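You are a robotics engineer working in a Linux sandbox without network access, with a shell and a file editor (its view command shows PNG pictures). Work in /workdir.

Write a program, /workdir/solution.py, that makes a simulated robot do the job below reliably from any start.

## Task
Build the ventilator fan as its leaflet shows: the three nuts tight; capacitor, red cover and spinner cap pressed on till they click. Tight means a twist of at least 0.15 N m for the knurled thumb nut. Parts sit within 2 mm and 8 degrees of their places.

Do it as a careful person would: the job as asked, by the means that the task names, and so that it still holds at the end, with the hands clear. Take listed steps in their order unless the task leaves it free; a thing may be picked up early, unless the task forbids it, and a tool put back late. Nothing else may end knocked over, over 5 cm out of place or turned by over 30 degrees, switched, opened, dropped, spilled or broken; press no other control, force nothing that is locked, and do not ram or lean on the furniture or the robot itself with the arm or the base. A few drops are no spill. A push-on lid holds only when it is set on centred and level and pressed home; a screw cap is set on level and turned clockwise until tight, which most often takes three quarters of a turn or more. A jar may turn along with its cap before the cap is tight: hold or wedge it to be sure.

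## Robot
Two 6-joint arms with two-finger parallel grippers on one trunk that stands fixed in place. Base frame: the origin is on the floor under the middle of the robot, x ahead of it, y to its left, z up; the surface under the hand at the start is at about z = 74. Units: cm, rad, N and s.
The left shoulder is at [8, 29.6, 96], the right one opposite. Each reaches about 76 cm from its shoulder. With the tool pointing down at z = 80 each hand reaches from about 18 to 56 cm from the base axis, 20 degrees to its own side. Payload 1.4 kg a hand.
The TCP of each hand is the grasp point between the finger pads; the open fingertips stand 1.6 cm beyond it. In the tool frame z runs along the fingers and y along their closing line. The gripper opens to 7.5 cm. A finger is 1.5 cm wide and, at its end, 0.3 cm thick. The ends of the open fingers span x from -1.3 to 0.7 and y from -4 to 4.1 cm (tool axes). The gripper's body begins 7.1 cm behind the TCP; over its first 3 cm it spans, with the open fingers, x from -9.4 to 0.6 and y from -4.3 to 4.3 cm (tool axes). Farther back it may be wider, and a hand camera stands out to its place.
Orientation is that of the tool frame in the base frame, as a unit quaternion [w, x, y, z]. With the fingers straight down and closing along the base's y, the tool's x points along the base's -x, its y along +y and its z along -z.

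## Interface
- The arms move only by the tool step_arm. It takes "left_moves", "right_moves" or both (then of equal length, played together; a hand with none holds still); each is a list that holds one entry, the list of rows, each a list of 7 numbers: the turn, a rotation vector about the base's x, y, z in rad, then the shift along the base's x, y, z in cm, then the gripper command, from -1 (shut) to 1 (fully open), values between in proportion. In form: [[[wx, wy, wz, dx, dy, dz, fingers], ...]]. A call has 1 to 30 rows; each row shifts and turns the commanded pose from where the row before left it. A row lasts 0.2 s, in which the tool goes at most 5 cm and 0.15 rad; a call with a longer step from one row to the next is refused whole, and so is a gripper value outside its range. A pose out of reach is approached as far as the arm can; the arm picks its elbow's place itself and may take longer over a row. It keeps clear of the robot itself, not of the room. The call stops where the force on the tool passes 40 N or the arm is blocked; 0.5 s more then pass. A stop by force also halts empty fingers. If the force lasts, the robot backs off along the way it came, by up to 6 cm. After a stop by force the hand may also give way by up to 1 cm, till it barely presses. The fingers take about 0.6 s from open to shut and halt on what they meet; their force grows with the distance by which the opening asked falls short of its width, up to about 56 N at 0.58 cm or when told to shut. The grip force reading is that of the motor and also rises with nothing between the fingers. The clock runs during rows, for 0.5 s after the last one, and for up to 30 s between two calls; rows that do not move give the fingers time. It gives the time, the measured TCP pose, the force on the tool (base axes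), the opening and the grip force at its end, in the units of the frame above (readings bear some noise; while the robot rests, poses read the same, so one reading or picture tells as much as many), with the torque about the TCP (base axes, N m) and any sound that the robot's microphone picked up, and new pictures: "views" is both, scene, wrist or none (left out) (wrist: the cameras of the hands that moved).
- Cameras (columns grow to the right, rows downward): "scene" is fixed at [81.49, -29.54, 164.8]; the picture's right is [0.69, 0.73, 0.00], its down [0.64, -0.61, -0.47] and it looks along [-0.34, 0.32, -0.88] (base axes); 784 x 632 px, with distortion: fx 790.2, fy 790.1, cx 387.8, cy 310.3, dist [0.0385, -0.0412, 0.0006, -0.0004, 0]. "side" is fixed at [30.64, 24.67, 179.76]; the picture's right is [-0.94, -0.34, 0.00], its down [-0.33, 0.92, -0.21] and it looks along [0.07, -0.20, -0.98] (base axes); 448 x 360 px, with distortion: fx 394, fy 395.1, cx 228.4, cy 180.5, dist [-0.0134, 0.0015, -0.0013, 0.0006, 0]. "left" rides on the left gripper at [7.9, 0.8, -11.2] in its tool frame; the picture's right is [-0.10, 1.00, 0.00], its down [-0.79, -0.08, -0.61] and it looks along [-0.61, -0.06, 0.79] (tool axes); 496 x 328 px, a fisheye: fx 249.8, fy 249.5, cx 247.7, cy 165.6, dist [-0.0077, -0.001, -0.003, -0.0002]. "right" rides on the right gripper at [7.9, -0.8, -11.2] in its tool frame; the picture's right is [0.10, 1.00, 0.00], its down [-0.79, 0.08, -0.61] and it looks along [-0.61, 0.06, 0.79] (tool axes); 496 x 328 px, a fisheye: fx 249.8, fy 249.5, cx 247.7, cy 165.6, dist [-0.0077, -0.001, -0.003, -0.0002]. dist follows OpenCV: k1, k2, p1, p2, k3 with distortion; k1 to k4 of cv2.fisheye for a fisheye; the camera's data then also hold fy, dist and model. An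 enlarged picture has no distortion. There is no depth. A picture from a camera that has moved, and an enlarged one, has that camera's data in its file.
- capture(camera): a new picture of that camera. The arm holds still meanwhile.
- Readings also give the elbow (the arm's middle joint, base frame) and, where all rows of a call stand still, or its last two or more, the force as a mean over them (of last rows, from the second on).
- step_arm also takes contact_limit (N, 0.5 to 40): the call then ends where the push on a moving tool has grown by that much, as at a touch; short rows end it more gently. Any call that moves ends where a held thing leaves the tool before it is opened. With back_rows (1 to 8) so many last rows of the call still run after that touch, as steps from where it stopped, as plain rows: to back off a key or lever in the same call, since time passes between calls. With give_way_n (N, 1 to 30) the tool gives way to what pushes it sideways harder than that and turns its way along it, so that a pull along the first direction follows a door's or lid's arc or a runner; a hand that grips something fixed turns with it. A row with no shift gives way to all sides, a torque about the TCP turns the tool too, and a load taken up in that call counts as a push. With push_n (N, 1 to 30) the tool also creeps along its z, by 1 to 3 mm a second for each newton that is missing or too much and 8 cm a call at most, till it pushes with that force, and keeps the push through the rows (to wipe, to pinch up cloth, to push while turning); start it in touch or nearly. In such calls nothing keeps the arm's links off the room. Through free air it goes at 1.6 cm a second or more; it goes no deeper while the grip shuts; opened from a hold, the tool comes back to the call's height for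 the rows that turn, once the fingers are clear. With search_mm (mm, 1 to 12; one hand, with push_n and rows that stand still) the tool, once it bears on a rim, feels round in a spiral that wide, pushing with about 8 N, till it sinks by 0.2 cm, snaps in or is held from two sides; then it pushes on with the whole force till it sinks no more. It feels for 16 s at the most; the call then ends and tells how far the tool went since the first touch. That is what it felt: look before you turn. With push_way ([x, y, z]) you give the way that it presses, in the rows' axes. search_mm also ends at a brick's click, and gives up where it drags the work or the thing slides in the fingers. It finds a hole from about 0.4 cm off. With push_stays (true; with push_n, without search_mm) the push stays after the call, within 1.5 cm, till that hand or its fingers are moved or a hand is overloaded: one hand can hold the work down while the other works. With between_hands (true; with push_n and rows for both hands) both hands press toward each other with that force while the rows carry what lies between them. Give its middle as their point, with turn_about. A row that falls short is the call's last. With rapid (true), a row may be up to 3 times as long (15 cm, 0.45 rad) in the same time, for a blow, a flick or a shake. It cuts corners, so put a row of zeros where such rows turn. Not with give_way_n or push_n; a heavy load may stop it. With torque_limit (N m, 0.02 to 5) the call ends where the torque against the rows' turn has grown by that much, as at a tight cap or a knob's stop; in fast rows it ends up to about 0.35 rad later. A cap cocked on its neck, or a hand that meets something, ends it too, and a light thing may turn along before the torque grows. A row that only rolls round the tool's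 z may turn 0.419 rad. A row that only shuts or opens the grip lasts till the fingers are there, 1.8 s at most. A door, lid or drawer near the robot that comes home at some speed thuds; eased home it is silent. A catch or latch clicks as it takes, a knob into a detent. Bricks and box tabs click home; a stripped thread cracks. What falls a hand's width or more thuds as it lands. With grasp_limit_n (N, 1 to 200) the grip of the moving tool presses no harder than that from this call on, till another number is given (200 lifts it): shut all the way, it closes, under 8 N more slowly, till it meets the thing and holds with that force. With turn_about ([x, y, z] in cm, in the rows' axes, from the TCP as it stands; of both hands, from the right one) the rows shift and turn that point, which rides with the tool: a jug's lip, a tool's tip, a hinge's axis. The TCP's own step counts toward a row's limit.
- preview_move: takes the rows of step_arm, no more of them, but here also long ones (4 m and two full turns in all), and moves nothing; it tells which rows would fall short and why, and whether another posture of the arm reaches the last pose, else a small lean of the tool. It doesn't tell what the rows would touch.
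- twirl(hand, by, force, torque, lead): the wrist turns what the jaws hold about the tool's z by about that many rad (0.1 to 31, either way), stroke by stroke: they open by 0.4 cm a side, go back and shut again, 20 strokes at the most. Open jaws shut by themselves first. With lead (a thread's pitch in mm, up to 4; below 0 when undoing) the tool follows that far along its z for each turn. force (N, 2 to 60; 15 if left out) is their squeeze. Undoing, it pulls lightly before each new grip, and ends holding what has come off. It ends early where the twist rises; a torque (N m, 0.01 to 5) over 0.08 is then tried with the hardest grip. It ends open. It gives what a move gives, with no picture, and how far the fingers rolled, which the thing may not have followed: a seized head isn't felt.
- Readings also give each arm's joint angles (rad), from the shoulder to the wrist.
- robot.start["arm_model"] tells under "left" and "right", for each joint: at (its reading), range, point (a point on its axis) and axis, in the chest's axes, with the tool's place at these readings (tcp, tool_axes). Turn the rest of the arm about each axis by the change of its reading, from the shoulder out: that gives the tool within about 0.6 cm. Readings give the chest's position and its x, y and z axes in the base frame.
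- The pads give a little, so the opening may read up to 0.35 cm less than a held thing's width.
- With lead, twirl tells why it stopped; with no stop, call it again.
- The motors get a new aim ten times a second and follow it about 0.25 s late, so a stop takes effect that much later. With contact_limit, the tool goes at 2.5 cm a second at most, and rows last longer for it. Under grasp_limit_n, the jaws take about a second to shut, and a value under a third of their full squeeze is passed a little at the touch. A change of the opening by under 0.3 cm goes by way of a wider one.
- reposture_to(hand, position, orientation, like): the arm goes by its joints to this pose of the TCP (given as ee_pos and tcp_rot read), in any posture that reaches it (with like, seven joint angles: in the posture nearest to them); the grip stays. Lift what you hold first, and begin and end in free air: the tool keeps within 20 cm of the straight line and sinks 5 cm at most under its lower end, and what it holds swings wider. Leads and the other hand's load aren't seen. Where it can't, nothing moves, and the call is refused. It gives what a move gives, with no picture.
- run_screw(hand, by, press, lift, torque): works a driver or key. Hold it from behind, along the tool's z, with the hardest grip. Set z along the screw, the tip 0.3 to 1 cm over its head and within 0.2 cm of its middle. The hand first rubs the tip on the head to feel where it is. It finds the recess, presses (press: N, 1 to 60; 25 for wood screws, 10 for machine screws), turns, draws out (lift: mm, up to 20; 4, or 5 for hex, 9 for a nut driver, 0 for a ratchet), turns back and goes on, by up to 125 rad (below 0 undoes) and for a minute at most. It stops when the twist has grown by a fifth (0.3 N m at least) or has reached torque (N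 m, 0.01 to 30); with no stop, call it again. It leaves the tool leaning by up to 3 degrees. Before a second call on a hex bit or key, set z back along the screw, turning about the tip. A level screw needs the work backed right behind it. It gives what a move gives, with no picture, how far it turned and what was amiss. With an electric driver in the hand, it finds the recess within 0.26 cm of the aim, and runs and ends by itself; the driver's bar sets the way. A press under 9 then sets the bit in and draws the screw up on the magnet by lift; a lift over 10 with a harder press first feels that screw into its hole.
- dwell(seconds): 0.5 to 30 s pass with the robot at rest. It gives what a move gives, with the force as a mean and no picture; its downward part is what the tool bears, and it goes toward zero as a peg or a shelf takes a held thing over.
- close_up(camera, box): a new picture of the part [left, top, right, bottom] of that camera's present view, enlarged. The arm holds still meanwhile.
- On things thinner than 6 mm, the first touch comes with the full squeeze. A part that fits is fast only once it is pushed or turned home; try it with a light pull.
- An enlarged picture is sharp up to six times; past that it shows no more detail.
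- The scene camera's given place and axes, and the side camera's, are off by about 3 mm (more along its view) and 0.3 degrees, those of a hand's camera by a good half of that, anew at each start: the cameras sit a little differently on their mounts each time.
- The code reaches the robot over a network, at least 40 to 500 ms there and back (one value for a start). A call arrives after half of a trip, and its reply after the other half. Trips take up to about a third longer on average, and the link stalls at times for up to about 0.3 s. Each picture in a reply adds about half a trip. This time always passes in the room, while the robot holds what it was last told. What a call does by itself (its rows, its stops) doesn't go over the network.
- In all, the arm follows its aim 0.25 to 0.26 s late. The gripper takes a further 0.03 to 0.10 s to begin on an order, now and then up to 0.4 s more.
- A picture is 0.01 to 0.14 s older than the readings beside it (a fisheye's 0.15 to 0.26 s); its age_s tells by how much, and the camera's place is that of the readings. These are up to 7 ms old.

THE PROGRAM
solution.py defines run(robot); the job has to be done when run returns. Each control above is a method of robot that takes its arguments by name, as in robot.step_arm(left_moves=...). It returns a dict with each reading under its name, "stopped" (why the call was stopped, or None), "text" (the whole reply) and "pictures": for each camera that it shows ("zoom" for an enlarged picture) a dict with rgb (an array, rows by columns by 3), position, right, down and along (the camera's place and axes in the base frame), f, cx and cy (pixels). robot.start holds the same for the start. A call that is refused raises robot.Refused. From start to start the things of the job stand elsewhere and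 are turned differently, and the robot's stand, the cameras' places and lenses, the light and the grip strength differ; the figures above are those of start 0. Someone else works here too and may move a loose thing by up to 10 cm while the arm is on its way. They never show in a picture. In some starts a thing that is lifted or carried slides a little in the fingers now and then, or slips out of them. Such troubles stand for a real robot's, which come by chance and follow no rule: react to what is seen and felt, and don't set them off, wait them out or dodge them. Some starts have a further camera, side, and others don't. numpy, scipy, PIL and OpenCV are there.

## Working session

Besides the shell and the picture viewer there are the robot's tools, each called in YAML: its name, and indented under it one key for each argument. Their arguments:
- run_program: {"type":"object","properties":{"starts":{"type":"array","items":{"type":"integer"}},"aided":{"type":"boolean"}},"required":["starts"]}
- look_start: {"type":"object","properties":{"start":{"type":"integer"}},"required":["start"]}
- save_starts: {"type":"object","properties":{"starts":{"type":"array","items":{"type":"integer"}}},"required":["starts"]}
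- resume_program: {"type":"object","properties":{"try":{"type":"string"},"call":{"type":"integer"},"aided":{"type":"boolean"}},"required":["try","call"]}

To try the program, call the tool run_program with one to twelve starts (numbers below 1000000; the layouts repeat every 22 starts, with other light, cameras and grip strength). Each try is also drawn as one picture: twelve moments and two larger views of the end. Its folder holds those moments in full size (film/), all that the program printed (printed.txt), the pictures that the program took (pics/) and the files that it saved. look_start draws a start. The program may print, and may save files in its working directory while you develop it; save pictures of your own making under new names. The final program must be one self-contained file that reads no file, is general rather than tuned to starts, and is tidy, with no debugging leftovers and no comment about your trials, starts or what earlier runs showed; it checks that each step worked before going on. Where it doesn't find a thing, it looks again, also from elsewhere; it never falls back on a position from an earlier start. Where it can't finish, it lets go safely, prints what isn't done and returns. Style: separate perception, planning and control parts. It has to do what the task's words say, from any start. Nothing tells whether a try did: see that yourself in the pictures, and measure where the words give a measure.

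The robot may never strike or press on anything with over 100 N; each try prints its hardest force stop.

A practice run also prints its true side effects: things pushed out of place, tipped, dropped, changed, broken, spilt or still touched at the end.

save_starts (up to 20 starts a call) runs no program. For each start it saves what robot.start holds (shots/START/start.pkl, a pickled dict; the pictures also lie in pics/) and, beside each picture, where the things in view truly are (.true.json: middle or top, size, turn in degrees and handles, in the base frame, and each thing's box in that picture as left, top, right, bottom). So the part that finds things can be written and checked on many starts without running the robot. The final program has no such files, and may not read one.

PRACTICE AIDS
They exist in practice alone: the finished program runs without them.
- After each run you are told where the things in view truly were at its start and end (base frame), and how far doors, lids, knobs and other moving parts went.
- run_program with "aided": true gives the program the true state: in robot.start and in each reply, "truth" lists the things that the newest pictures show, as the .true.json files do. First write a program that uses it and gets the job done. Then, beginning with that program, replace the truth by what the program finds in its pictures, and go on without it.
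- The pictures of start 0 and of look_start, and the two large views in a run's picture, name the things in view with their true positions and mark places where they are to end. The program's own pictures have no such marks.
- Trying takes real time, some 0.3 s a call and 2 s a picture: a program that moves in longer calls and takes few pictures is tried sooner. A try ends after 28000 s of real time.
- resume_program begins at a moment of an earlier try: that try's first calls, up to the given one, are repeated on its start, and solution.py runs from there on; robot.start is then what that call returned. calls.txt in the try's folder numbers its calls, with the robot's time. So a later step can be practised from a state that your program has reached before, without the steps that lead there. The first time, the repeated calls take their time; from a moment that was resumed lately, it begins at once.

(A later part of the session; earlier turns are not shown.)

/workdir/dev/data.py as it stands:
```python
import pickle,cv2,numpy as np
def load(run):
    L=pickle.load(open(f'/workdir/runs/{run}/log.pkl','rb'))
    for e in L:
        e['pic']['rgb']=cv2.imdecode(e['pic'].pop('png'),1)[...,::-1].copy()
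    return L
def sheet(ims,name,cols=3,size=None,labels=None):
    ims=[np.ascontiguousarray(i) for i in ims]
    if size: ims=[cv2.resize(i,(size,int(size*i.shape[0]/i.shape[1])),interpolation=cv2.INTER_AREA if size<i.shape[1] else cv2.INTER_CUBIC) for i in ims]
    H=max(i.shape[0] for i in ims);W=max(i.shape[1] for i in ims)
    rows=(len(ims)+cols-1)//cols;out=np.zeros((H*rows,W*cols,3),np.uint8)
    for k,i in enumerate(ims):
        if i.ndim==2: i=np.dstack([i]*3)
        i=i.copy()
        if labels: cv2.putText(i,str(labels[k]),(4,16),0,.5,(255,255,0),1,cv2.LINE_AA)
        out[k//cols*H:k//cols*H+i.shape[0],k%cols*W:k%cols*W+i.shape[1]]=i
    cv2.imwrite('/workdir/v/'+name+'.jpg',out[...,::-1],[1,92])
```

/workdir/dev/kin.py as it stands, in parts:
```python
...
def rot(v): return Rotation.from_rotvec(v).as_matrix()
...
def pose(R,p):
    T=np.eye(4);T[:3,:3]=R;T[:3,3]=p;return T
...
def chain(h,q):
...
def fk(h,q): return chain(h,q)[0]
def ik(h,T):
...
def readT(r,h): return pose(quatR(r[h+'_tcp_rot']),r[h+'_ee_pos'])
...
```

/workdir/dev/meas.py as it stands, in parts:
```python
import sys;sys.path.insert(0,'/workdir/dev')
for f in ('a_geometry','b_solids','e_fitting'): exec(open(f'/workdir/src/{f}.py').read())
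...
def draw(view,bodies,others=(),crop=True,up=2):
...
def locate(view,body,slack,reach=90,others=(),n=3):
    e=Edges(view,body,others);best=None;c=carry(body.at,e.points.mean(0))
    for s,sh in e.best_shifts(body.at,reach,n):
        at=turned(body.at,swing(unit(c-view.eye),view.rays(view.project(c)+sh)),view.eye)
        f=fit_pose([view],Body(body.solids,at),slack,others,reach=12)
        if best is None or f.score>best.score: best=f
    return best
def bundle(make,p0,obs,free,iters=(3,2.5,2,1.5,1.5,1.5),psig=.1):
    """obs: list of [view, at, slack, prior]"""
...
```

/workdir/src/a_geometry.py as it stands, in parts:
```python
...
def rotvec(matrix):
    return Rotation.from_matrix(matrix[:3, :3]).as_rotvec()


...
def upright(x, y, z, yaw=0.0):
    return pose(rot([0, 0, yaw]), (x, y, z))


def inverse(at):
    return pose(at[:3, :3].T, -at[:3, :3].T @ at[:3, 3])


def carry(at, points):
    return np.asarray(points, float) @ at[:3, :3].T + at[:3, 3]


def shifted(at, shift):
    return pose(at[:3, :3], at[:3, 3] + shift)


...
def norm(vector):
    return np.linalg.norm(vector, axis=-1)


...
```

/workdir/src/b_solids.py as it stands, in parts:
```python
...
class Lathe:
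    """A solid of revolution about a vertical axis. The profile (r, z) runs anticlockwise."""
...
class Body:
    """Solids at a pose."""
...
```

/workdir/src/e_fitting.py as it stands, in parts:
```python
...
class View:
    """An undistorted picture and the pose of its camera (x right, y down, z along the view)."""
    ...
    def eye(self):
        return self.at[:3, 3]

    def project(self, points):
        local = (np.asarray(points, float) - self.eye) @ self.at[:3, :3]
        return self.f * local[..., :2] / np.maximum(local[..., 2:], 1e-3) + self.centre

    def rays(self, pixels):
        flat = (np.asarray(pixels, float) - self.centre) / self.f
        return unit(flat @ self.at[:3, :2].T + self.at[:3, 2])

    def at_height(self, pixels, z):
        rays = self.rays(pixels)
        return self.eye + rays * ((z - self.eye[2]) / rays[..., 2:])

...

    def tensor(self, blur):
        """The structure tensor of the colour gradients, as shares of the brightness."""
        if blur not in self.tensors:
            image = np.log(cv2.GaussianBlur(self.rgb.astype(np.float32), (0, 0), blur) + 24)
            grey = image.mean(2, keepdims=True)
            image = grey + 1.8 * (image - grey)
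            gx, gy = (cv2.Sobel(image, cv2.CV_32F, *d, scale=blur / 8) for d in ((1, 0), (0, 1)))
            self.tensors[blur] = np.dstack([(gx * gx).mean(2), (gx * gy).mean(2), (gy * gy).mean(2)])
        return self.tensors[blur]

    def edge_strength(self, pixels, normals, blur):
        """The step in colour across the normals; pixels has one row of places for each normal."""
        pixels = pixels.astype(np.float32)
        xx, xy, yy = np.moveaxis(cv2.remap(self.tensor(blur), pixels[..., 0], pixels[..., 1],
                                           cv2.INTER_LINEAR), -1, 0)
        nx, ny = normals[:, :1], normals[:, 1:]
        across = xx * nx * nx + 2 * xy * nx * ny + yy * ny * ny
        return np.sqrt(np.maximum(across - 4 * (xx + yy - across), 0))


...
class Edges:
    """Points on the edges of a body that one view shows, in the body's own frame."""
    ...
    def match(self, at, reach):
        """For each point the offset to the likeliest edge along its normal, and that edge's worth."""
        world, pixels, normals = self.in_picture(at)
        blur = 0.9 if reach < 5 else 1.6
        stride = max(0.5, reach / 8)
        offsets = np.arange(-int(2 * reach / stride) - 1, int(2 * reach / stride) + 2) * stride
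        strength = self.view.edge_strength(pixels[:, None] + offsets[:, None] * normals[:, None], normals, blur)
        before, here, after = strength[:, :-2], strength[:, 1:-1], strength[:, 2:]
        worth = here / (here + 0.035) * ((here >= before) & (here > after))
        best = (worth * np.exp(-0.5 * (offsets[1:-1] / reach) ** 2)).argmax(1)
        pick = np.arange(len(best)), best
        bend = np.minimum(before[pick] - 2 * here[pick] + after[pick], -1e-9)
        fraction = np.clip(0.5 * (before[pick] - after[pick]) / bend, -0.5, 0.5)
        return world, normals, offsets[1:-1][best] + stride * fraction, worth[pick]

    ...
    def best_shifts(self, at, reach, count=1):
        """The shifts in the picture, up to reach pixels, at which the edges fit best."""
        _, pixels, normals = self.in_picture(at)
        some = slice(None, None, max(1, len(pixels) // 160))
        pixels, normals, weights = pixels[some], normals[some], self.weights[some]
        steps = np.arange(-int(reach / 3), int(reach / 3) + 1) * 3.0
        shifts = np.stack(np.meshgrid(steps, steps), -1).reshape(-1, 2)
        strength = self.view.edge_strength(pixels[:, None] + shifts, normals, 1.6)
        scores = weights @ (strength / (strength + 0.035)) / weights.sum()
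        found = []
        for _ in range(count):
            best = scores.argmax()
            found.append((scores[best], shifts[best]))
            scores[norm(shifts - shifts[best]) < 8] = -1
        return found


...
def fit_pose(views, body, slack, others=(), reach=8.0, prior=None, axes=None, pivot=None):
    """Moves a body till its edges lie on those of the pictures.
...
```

```bash
cd /workdir; export OPENBLAS_NUM_THREADS=1; cat > /tmp/m4.py <<'EOF'
import pickle,sys;sys.path.insert(0,'/workdir/dev')
import kin
exec(open('/workdir/dev/meas.py').read())
from scipy.optimize import least_squares
D=pickle.load(open('/workdir/dev/D.pkl','rb'))
def grav(h,q):
    T,pts,ax=kin.chain(h,q)
    ms=[(1,1.2,(pts[1]+pts[2])/2),(2,1.0,(pts[2]+pts[3])/2),(3,.5,(pts[3]+pts[4])/2),(4,.4,pts[4]),(5,.7,carry(T,[-4.2,0,-9]))]
    return np.array([sum(m*9.81*np.cross(p-pts[j],[0,0,-.01])@ax[j] for k,m,p in ms if k>=j) for j in range(6)])
keys=list(D)
Q={k:[kin.ik(k[1],Tr) for q,Tr,Tt in D[k]] for k in keys}
G={k:[grav(k[1],q) for q in Q[k]] for k in keys}
print(G[keys[0]][0])
def resid(x,useg,base):
    out=[];c=x[:6]*useg;pri=[x[:6]*.01]
    for i,k in enumerate(keys):
        y=x[6+18*i:24+18*i]
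        for (q,Tr,Tt),qq,g in zip(D[k],Q[k],G[k]):
            T=pose(rot(y[15:18]*base),y[12:15]*base)@kin.fk(k[1],qq+y[:6]+c*g)@pose(rot(y[9:12]),y[6:9])
            out.append(np.r_[(T[:3,3]-Tt[:3,3])/.04,rotvec(T@inverse(Tt))/.002])
        pri+=[y[:6]/.05,y[6:9]/.17,y[9:12]/.003,y[12:15]/.3,y[15:18]/.003]
    return np.array(out),np.concatenate(pri)
for useg,base in((0,0),(1,0),(1,1)):
    f=lambda x:np.concatenate([a.ravel() for a in resid(x,useg,base)])
    n=6+18*len(keys);x=np.zeros(n)
    for it in range(3):
        r=f(x);J=np.zeros((len(r),n))
        for j in range(6):
            d=x.copy();d[j]+=1e-6;J[:,j]=(f(d)-r)/1e-6
        own=np.r_[np.repeat(np.arange(len(keys)),42),[-1]*6,np.repeat(np.arange(len(keys)),18)]
        for j in range(18):
            d=x.copy();d[6+j::18]+=1e-6;col=(f(d)-r)/1e-6
            for i in range(len(keys)): J[own==i,6+18*i+j]=col[own==i]
        x-=np.linalg.lstsq(J,r,rcond=None)[0]
    r=resid(x,useg,base)[0];print(useg,base,'rms mm',r[:,:3].std(0)*.4,'deg',np.degrees(r[:,3:].std(0)*.002),'c',x[:6])
    if useg and not base:
        for i,k in enumerate(keys): y=x[6+18*i:24+18*i];print(k,np.degrees(y[:6]).round(1),y[6:9].round(2),np.degrees(y[9:12]).round(2))
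EOF
time python3 /tmp/m4.py
```

```text
[ 0.    11.111  5.7    0.511  0.02   0.   ]
0 0 rms mm [0.902 1.164 1.042] deg [0.154 0.158 0.135] c [0. 0. 0. 0. 0. 0.]
1 0 rms mm [0.879 1.131 1.007] deg [0.15  0.139 0.134] c [0.    0.001 0.01  0.003 0.007 0.303]
(0, 'right') [-2.1  1.4 -5.2  3.7 -1.9 -0.8] [-0.17 -0.04  0.12] [-0.61  0.27  0.  ]
(0, 'left') [ 0.1 -0.  -3.4  0.9  1.2 -1.1] [ 0.08 -0.12  0.23] [-0.24  0.12  0.01]
(2, 'right') [-1.1 -0.5 -2.7  0.7 -0.7  4.3] [0.01 0.07 0.37] [-0.31 -0.17  0.01]
(2, 'left') [ 1.7 -3.   1.6 -4.5  3.3  0.8] [ 0.32  0.05 -0.06] [-0.36 -0.17 -0.01]
(3, 'right') [ 0.4 -3.4  1.2 -3.8  0.6  1.5] [-0.09 -0.03  0.38] [-0.08 -0.15  0.01]
(3, 'left') [ 1.3 -5.2  2.4 -4.2  0.   5.5] [0.92 0.3  1.43] [-0.38 -0.52 -0.04]
(4, 'right') [-0.8  1.3 -4.2  1.6 -0.4 -5.5] [ 0.06 -0.05  0.21] [-0.06  0.06 -0.02]
(4, 'left') [ 1.  -1.  -1.6 -2.1  1.3  1.2] [ 0.23 -0.06 -0.04] [-0.03  0.18  0.  ]
(10, 'right') [-0.  -0.2 -3.4  0.6  1.5  2.1] [ 0.18 -0.08  0.24] [ 0.04 -0.16  0.01]
(10, 'left') [ 1.6 -2.9  1.7 -4.7  2.9  4.5] [-0.04  0.22 -0.22] [-0.06  0.08 -0.03]
(17, 'right') [ 1.5 -2.7 -0.  -3.3  2.  -2.2] [ 0.   -0.15  0.13] [ 0.15 -0.16  0.  ]
(17, 'left') [ 0.8  0.8 -3.9  0.6  3.3 -0.6] [ 0.   -0.16 -0.32] [-0.17  0.05  0.01]
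1 1 rms mm [0.547 0.627 0.352] deg [0.099 0.078 0.127] c [ 0.     0.001  0.004  0.009  0.005 -0.338]
real	0m2.756s
user	0m2.682s
sys	0m0.056s
```

```bash
cd /workdir; export OPENBLAS_NUM_THREADS=1
python3 - <<'EOF'
import re
s=open('/workdir/src/e_fitting.py').read()
old=s[s.index('    def tensor(self, blur):'):s.index('    def edge_strength')]
new='''    def tensor(self, blur):
        """The structure tensor of the colour gradients, and the brightness around."""
        if blur not in self.tensors:
            image = cv2.GaussianBlur(self.rgb.astype(np.float32), (0, 0), blur)
            grey = cv2.transform(image, np.full((1, 3), 1 / 3))
            image = cv2.transform(image, 1.8 * np.eye(3) - 0.8 / 3)
            gx, gy = (cv2.Sobel(image, cv2.CV_32F, *d, scale=blur / 8) for d in ((1, 0), (0, 1)))
            products = [cv2.transform(p, np.full((1, 3), 1 / 3)) for p in (gx * gx, gx * gy, gy * gy)]
            self.tensors[blur] = cv2.merge(products + [cv2.GaussianBlur(grey, (0, 0), 2 * blur) + 24])
        return self.tensors[blur]

'''
s=s.replace(old,new)
s=s.replace('''        """The step in colour across the normals; pixels has one row of places for each normal."""''','''        """The step in colour across the normals, and its worth from 0 to 1.

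        pixels has one row of places for each normal.
        """''')
s=s.replace('''        xx, xy, yy = np.moveaxis(cv2.remap(self.tensor(blur), pixels[..., 0], pixels[..., 1],
                                           cv2.INTER_LINEAR), -1, 0)''','''        xx, xy, yy, level = cv2.split(cv2.remap(self.tensor(blur), pixels, None, cv2.INTER_LINEAR))''')
s=s.replace('''        nx, ny = normals[:, :1], normals[:, 1:]''','''        nx, ny = normals.astype(np.float32).T[..., None]''')
s=s.replace('''        return np.sqrt(np.maximum(across - 4 * (xx + yy - across), 0))''','''        step = np.sqrt(np.maximum(across - 4 * (xx + yy - across), 0))
        return step, step / (step + 0.035 * level + 1e-6)''')
s=s.replace('''        strength = self.view.edge_strength(pixels[:, None] + offsets[:, None] * normals[:, None], normals, blur)
        before, here, after = strength[:, :-2], strength[:, 1:-1], strength[:, 2:]
        worth = here / (here + 0.035) * ((here >= before) & (here > after))''','''        step, worth = self.view.edge_strength(pixels[:, None] + offsets[:, None] * normals[:, None], normals, blur)
        before, here, after = step[:, :-2], step[:, 1:-1], step[:, 2:]
        worth = worth[:, 1:-1] * ((here >= before) & (here > after))''')
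s=s.replace('''        strength = self.view.edge_strength(pixels[:, None] + shifts, normals, 1.6)
        scores = weights @ (strength / (strength + 0.035)) / weights.sum()''','''        scores = weights @ self.view.edge_strength(pixels[:, None] + shifts, normals, 1.6)[1] / weights.sum()''')
s=s.replace("stride = max(0.5, reach / 8)","stride = max(1.0, reach / 8)")
open('/workdir/src/e_fitting.py','w').write(s)
EOF
cat > /tmp/m5.py <<'EOF'
import pickle,sys;sys.path.insert(0,'/workdir/dev')
import kin
exec(open('/workdir/dev/meas.py').read())
from scipy.optimize import least_squares
D=pickle.load(open('/workdir/dev/D.pkl','rb'))
X={}
def model(h,Tr,y): return kin.fk(h,kin.ik(h,Tr)+y[:6])@pose(rot(y[9:12]),y[6:9])
for h in kin.SIDE:
    def f(y):
        return np.concatenate([np.r_[(model(h,Tr,y)[:3,3]-Tt[:3,3])/.05,rotvec(model(h,Tr,y)@inverse(Tt))/.002] for q,Tr,Tt in D[(0,h)]]+[y[:6]/.05,y[6:9]/.17,y[9:]/.003])
    X[h]=least_squares(f,np.zeros(12)).x
L=load('006_start0');V={}
for e in L:
    if e['cam'] in X and e['tag'] not in('full','fing'):
        Tr=kin.readT(e['read'],e['cam']);v=View(e['pic']);v.at=model(e['cam'],Tr,X[e['cam']])@inverse(Tr)@v.at;V.setdefault(e['tag'],[]).append(v)
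def ring(r,h,b,co,ci,col='grey'):
    return Lathe([(b+ci,0),(r-co,0),(r,co),(r,h-co),(r-co,h),(b+ci,h),(b,h-ci),(b,ci)],col)
def torus(R,z,r): return Lathe([(R+r*np.cos(a),z+r*np.sin(a)) for a in np.arange(12)*np.pi/6],'copper',smooth=range(12))
M={
'bearing':([26.8,1.8,74,0],lambda p:[ring(1.2,p['h'],p['b'],p['co'],p['ci']),Lathe([(p['s0'],p['h']-.01),(p['s1'],p['h']-.01),(p['s1'],p['h']+.002),(p['s0'],p['h']+.002)],'red',blind=(0,1))],dict(h=.8,b=.41,co=.07,ci=.08,s0=.63,s1=.95)),
'spacer':([37.4,10.4,74,0],lambda p:[ring(.75,p['h'],p['b'],p['co'],p['ci'])],dict(h=1.,b=.43,co=.03,ci=.08)),
'collar':([35.9,16.8,74,0],lambda p:[ring(.9,p['h'],p['b'],p['co'],p['ci'])],dict(h=.9,b=.31,co=.03,ci=.06)),
'tube':([44.1,23.8,75.2,0],lambda p:[ring(p['r'],4,p['b'],p['co'],p['ci'])],dict(r=.6,b=.27,co=.02,ci=.08)),
'nut':([49.4,36.1,74,0],lambda p:[Lathe([(p['b'],0),(p['r0'],0),(p['r0'],p['z']),(1.085,p['z']),(1.085,p['h']),(p['b']+p['ci'],p['h']),(p['b'],p['h']-p['ci'])],'brass')],dict(h=1.4,b=.25,ci=.06,r0=.75,z=.4)),
'capac':([32.9,33.9,74,0],lambda p:[Lathe([(0,0),(p['r']-p['c0'],0),(p['r'],p['c0']),(p['r'],p['h']-p['c']),(p['r']-p['c'],p['h']),(0,p['h'])],'white')],dict(r=1.25,h=5,c=.2,c0=.1)),
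'cap':([61.3,32.2,74,0],lambda p:[Lathe([(0,0),(p['r'],0),(p['r'],p['z1']),(p['r2'],p['z2']),(p['r3'],p['h']),(0,p['h'])],'white')],dict(r=1.1,z1=1.2,r2=.8,z2=1.8,r3=.2,h=2.2)),
'rotor':([67.2,35,74,0],lambda p:[Lathe([(0,0),(.4,0),(.4,p['z0']),(p['r'],p['z0']),(p['r'],p['z1']),(p['r1'],p['z1']),(p['r1'],p['z2']),(p['r2'],p['z2']),(p['r2'],9.9),(p['r2']-.1,10),(0,10)],'grey')],dict(z0=1.4,r=1.65,z1=3.8,r1=.4,z2=6.6,r2=.3)),
'stator':([38.9,-34.7,74,0],lambda p:[Lathe([(p['b'],p['z0']),(3-p['c'],p['z0']),(3,p['z0']+p['c']),(3,p['z1']-p['c']),(3-p['c'],p['z1']),(p['b'],p['z1'])],'grey'),torus(p['R'],p['r'],p['r']),torus(p['R'],p['h']-p['r'],p['r'])],dict(b=1.8,z0=.7,z1=3.1,c=.08,R=2.25,r=.36,h=3.8)),
'shield':([53.1,-19.2,74,-81],lambda p:[Lathe([(p['b'],0),(p['r'],0),(p['r'],p['z1']-.05),(p['r']-.05,p['z1']),(p['r1'],p['z1']),(p['r1'],p['h']-.1),(p['r1']-.1,p['h']),(p['b'],p['h'])],'grey')]+[Lathe([(p['eb'],p['e0']),(p['er'],p['e0']),(p['er'],p['e1']),(p['eb'],p['e1'])],'grey',4.8*np.cos(a),4.8*np.sin(a)) for a in np.radians([-90,30,150])]+[Lathe([(p['vr'],p['z1']),(p['vr']+.01,p['z1']),(p['vr'],p['z1']+.003)],'dark',p['vR']*np.cos(a),p['vR']*np.sin(a),blind=(1,2)) for a in np.radians(np.arange(6)*60)],dict(b=.55,r=3.35,z1=1.75,r1=1.55,h=2.75,eb=.3,er=.75,e0=1.2,e1=1.7,vr=.27,vR=2.25)),
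'fuse':([38.4,-10.8,74,134],lambda p:[Box((2.4,p['d'],p['h']),(0,0,p['h']/2),bevel=p['b'])],dict(d=1.2,h=2.,b=.08)),
'cover':([41,-27,74,-90],lambda p:[Box((p['w'],p['d'],p['h']),(0,0,p['h']/2),bevel=p['b'])],dict(w=3.9,d=2.9,h=3.3,b=.25)),
}
if __name__=='__main__':
  ims=[]
  for k,(x,mk,p0) in M.items():
    at=upright(*x[:3],np.radians(x[3]));obs=[]
    if k in('capac','cap','cover'):
        px={'capac':[(213,235),(220,0)],'cap':[(222,275)],'cover':[(245,265)]}[k];at[:3,3]=V[k][0].at_height(np.array(px[0]),74);print(at[:3,3])
    for v in V[k]:
        sl=[.3,.3,.15,.003,.003,.1 if k in('fuse','shield','cover') else .001]
        f=max((locate(v,Body(mk(p0),at@upright(0,0,0,a)),sl,45) for a in (np.radians(np.arange(-30,31,10)) if k=='cover' else [0])),key=lambda f:f.score);obs.append([v,f.at,sl,f.at if k in('capac','cap','cover') else at])
        obs[-1][3]=pose(obs[-1][3][:3,:3],[*obs[-1][3][:2,3],x[2]])
    print(k,end=': ');p=bundle(mk,p0,obs,list(p0),iters=(10,8,6,5,4,3,2.5,2,2),psig=.2);print('   ',[(o[1][:3,3]-at[:3,3]).round(2) for o in obs])
    ims+=[draw(o[0],[Body(mk(p),o[1])]) for o in obs]
  sheet(ims,'a',6,size=320)
EOF
time python3 /tmp/m5.py
```

```text
bearing: h=0.713(39) b=0.420(10) co=0.046(11) ci=0.053(14) s0=0.606(10) s1=0.948(7)
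    [array([-0.5 ,  0.55, -0.17]), array([-0.04,  0.93,  0.5 ])]
spacer: h=0.947(24) b=0.415(8) co=0.008(9) ci=0.067(16)
    [array([-0.17,  0.07, -0.22]), array([-0.19, -0.13,  0.04])]
collar: h=0.849(19) b=0.315(9) co=0.005(8) ci=0.005(13)
    [array([-0.22,  0.2 , -0.27]), array([-0.12,  0.  ,  0.01])]
tube: r=0.581(5) b=0.270(10) co=0.019(11) ci=0.081(13)
    [array([-0.38,  0.42, -0.07]), array([-0.34,  0.3 , -0.06])]
nut: h=1.353(53) b=0.262(15) ci=0.001(18) r0=0.716(74) z=0.424(55)
    [array([-0.44,  0.49, -0.16]), array([-0.34,  0.68, -0.07])]
[31.32  33.907 74.   ]
capac: r=1.245(14) h=5.043(107) c=0.213(21) c0=0.081(144)
    [array([ 0.9 ,  0.48, -0.02]), array([0.98, 0.42, 0.11])]
[60.331 35.473 74.   ]
cap: r=1.078(16) z1=1.274(89) r2=0.891(32) z2=1.753(83) r3=0.203(149) h=2.163(108)
    [array([ 0.07, -0.09, -0.02])]
rotor: z0=1.361(113) r=1.603(33) z1=3.790(166) r1=0.386(22) z2=6.600(197) r2=0.294(18)
    [array([-0.26,  0.43, -0.11])]
stator: b=1.804(27) z0=0.523(51) z1=2.883(49) c=0.080(17) R=2.228(11) r=0.366(7) h=3.720(48)
    [array([-1.21, -0.98, -0.18]), array([-0.05, -0.98,  0.03])]
shield: b=0.550(45) r=3.247(27) z1=1.468(37) r1=1.528(26) h=2.585(38) eb=0.262(36) er=0.706(20) e0=1.343(48) e1=1.674(43) vr=0.268(36) vR=2.179(43)
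    [array([-0., -0., -0.]), array([-0.92, -1.09, -0.46])]
fuse: d=1.116(37) h=2.067(32) b=0.088(64)
    [array([-0.6 , -0.2 , -0.08]), array([-0.  ,  0.13,  0.11])]
[ 39.574 -26.284  74.   ]
cover: w=3.971(131) d=2.977(66) h=3.310(92) b=0.323(154)
    [array([0.97, 0.41, 0.04]), array([0.6 , 0.28, 0.18])]
real	0m4.005s
user	0m3.783s
sys	0m0.205s
```

View /workdir/v/a.jpg

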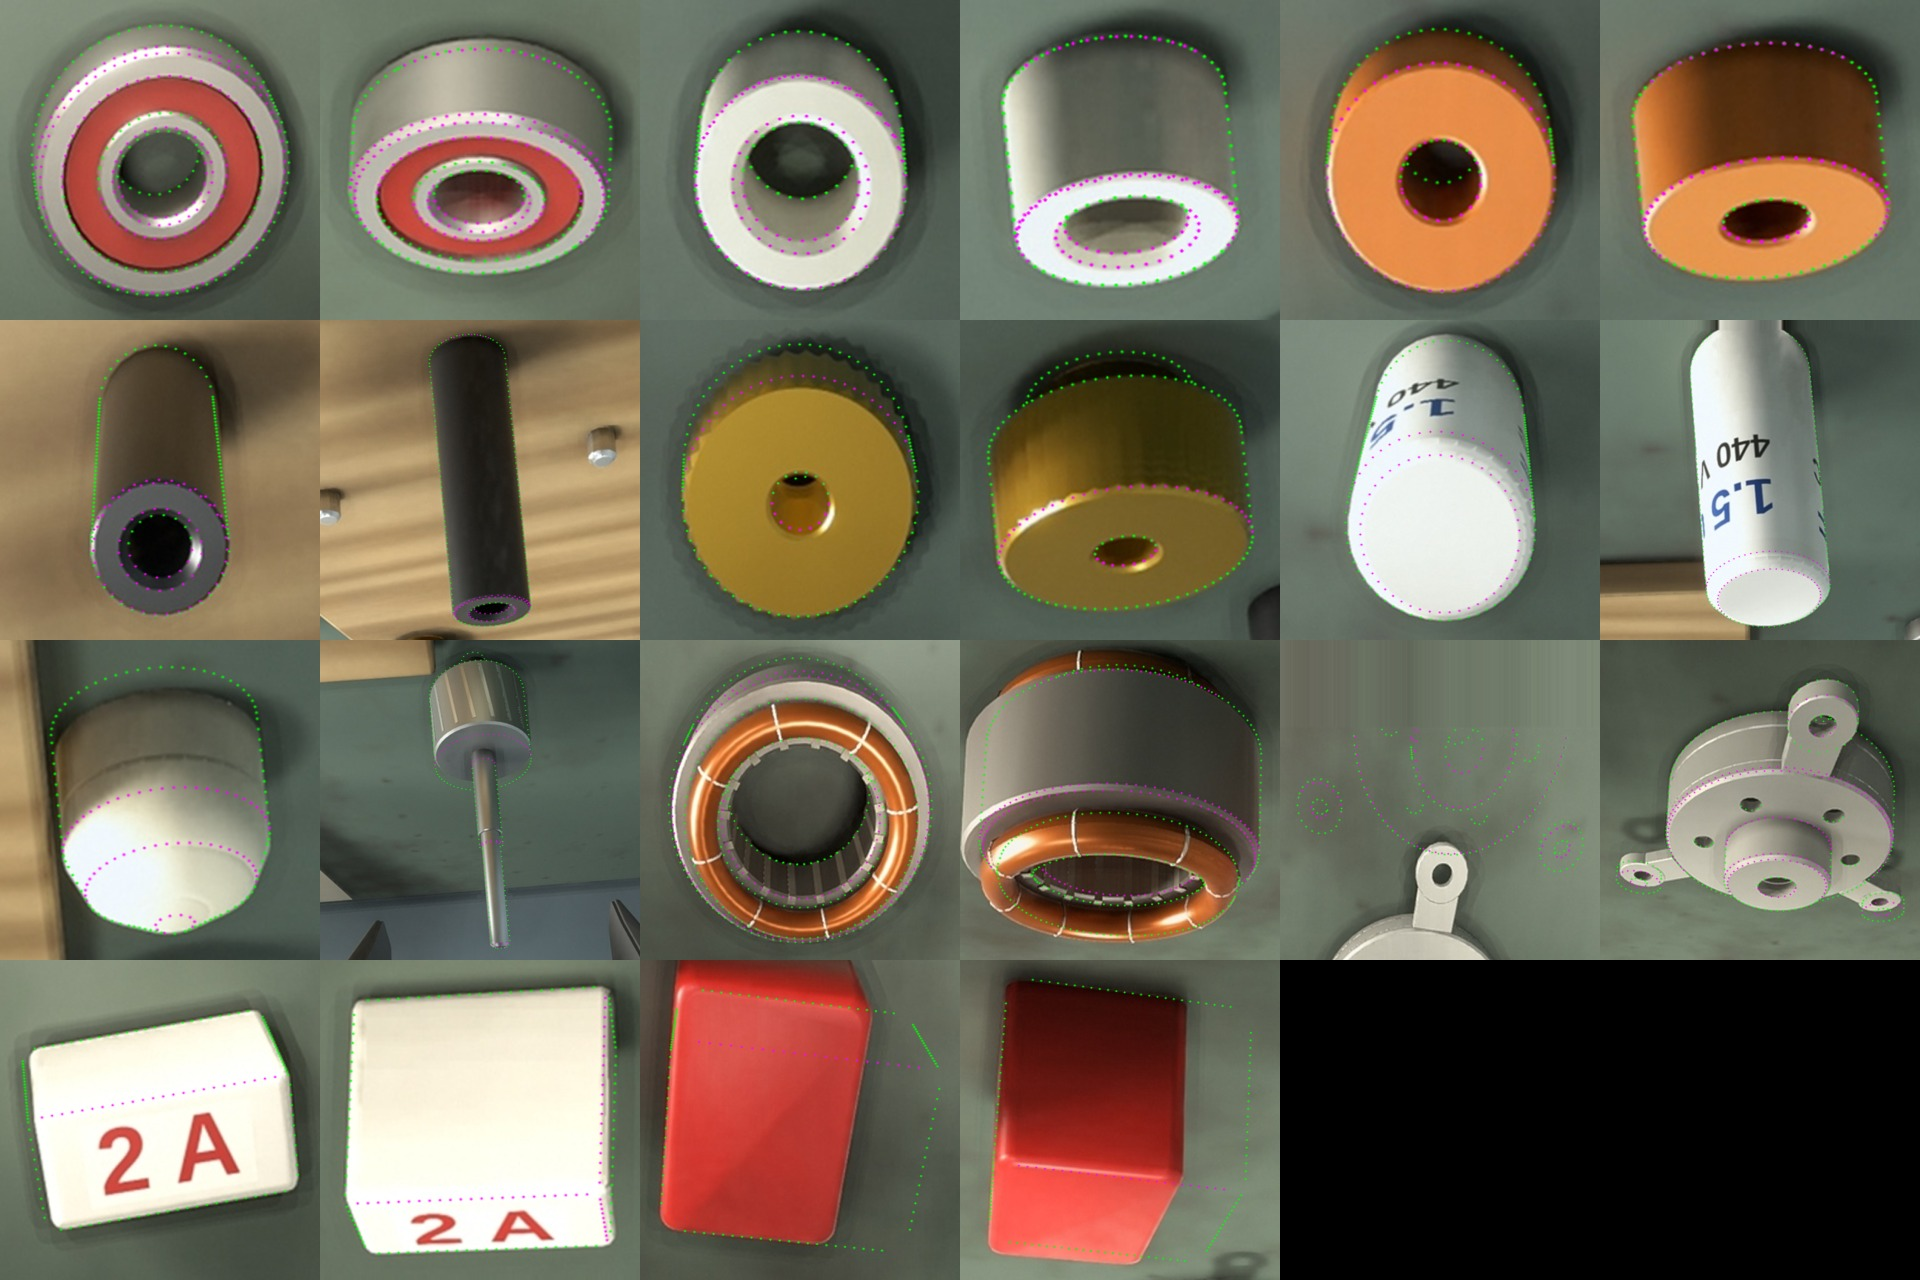

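```bash
cd /workdir; export OPENBLAS_NUM_THREADS=1; sed -i 's/step + 0.035 \* level + 1e-6/step + 0.07 * level + 1e-6/' src/e_fitting.py; cat >> dev/meas.py <<'EOF'
def locate2(view,body,slack,reach=60,others=(),scales=(.92,.96,1,1.04,1.08),yaws=(0,),n=4):
    cand=[]
    for a in yaws:
      for sc in scales:
        at=body.at@upright(0,0,0,a);at=shifted(at,(at[:3,3]-view.eye)*(sc-1))
        e=Edges(view,Body(body.solids,at),others);c=carry(at,e.points.mean(0))
        for s,sh in e.best_shifts(at,reach,2): cand.append((s,shifted(at,view.rays(view.project(c)+sh)*norm(c-view.eye)+view.eye-c)))
    cand.sort(key=lambda c:-c[0])
    return max((fit_pose([view],Body(body.solids,at),slack,others,reach=5) for s,at in cand[:n]),key=lambda f:f.score)
EOF
cat > /tmp/m6.py <<'EOF'
__name__='x'
exec(open('/tmp/m5.py').read())
M['cover'][0][:]=[40.3,-26,74,0];M['cap'][0][:2]=[60.4,35.4];M['capac'][0][:2]=[32.2,34.3]
M['cap'][2].update(h=2.0,z1=1.1,z2=1.6,r=1.05);M['shield'][0][:2]=[52.3,-20.1];M['stator'][0][:2]=[38.2,-35.7]
M['stator'][2].update(z0=.7,z1=3.1);M['shield'][2].update(z1=1.7,e0=1.3,e1=1.7);M['rotor'][2].update(z0=1.5,z1=3.7)
ims=[]
for k,(x,mk,p0) in M.items():
    at=upright(*x[:3],np.radians(x[3]));obs=[]
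    for v in V[k]:
        sl=[2,2,2,.01,.01,.1 if k in('fuse','shield','cover') else .001]
        if k in('capac','cap','cover','rotor'): sl[2]=.2
        f=locate2(v,Body(mk(p0),at),sl,110,yaws=np.radians(np.arange(-20,21,5)) if k=='cover' else np.radians([-4,0,4]) if k in('fuse','shield') else [0],n=6)
        obs.append([v,f.at,sl,pose(at[:3,:3] if k!='cover' else f.at[:3,:3],at[:3,3])])
    print(k,end=': ');p=bundle(mk,p0,obs,list(p0),iters=(6,5,4,3,2.5,2,2),psig=.2);print('   ',[((o[1][:3,3]-at[:3,3]).round(2),np.degrees(rotvec(o[1]@inverse(at))).round(1)) for o in obs])
    ims+=[draw(o[0],[Body(mk(p),o[1])]) for o in obs]
sheet(ims,'a',6,size=320)
EOF
time python3 /tmp/m6.py
```

```text
bearing: h=0.640(65) b=0.421(12) co=0.054(12) ci=0.056(17) s0=0.605(12) s1=0.950(9)
    [(array([-0.5 ,  0.59, -0.24]), array([-0. ,  0.1, -0. ])), (array([-0.11,  0.79,  0.65]), array([-0. , -0.1,  0. ]))]
spacer: h=0.949(31) b=0.418(10) co=0.002(11) ci=0.058(22)
    [(array([-0.12,  0.03, -0.37]), array([ 0. , -0.1,  0. ])), (array([-0.16, -0.14,  0.02]), array([-0.1, -0.1, -0. ]))]
collar: h=0.851(22) b=0.317(11) co=-0.000(7) ci=0.006(16)
    [(array([-0.16,  0.17, -0.45]), array([ 0.1, -0.1,  0. ])), (array([-0.09, -0.01, -0.01]), array([ 0. , -0.3,  0. ]))]
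tube: r=0.580(7) b=0.270(13) co=0.019(14) ci=0.081(15)
    [(array([-0.35,  0.44, -0.12]), array([ 0.4, -0.2, -0. ])), (array([-0.37,  0.32, -0.04]), array([ 0.4, -0. , -0. ]))]
nut: h=1.403(86) b=0.274(18) ci=0.003(21) r0=0.667(109) z=0.477(85)
    [(array([-0.22,  0.49, -0.73]), array([ 0., -0., -0.])), (array([-0.36,  0.67, -0.1 ]), array([ 0.1, -0.1, -0. ]))]
capac: r=1.237(18) h=5.003(118) c=0.171(38) c0=0.163(162)
    [(array([-0.08,  0.07, -0.08]), array([ 0.7, -0.2,  0. ])), (array([-0.04,  0.01,  0.14]), array([ 0.7,  0. , -0. ]))]
cap: r=1.098(22) z1=1.113(79) r2=0.892(40) z2=1.546(50) r3=0.182(169) h=1.955(102)
    [(array([ 0.45,  0.01, -0.01]), array([ 0.1, -0. , -0. ]))]
rotor: z0=1.559(138) r=1.598(37) z1=3.624(110) r1=0.383(25) z2=6.600(199) r2=0.282(19)
    [(array([-0.53,  0.46, -0.07]), array([ 0.5, -0. , -0. ]))]
stator: b=1.728(21) z0=0.773(33) z1=3.024(40) c=0.059(20) R=2.271(14) r=0.347(9) h=3.762(39)
    [(array([-0.38,  0.04, -0.53]), array([-0. , -0.1, -0. ])), (array([-0.22, -0.11,  0.44]), array([-0.3,  0.2, -0. ]))]
shield: b=0.572(55) r=3.350(33) z1=1.574(49) r1=1.592(34) h=2.745(52) eb=0.276(35) er=0.752(25) e0=1.250(57) e1=1.590(48) vr=0.285(52) vR=2.263(61)
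    [(array([ 2.3 , -2.82,  0.53]), array([ 0. ,  0. , -2.2])), (array([ 0.42, -0.03, -0.94]), array([-0.5,  0.3, -1. ]))]
fuse: d=1.189(41) h=2.043(40) b=0.127(88)
    [(array([-0.52, -0.06, -0.51]), array([0.1, 0. , 0. ])), (array([-0.1 ,  0.06,  0.18]), array([-0.1, -0.1,  0.6]))]
cover: w=3.737(66) d=2.836(32) h=3.315(68) b=0.260(95)
    [(array([-0.09, -0.51, -0.24]), array([0.1, 0. , 4.6])), (array([-0.15, -0.59,  0.25]), array([0.1, 0.1, 4.5]))]
real	0m10.528s
user	0m9.593s
sys	0m0.903s
```

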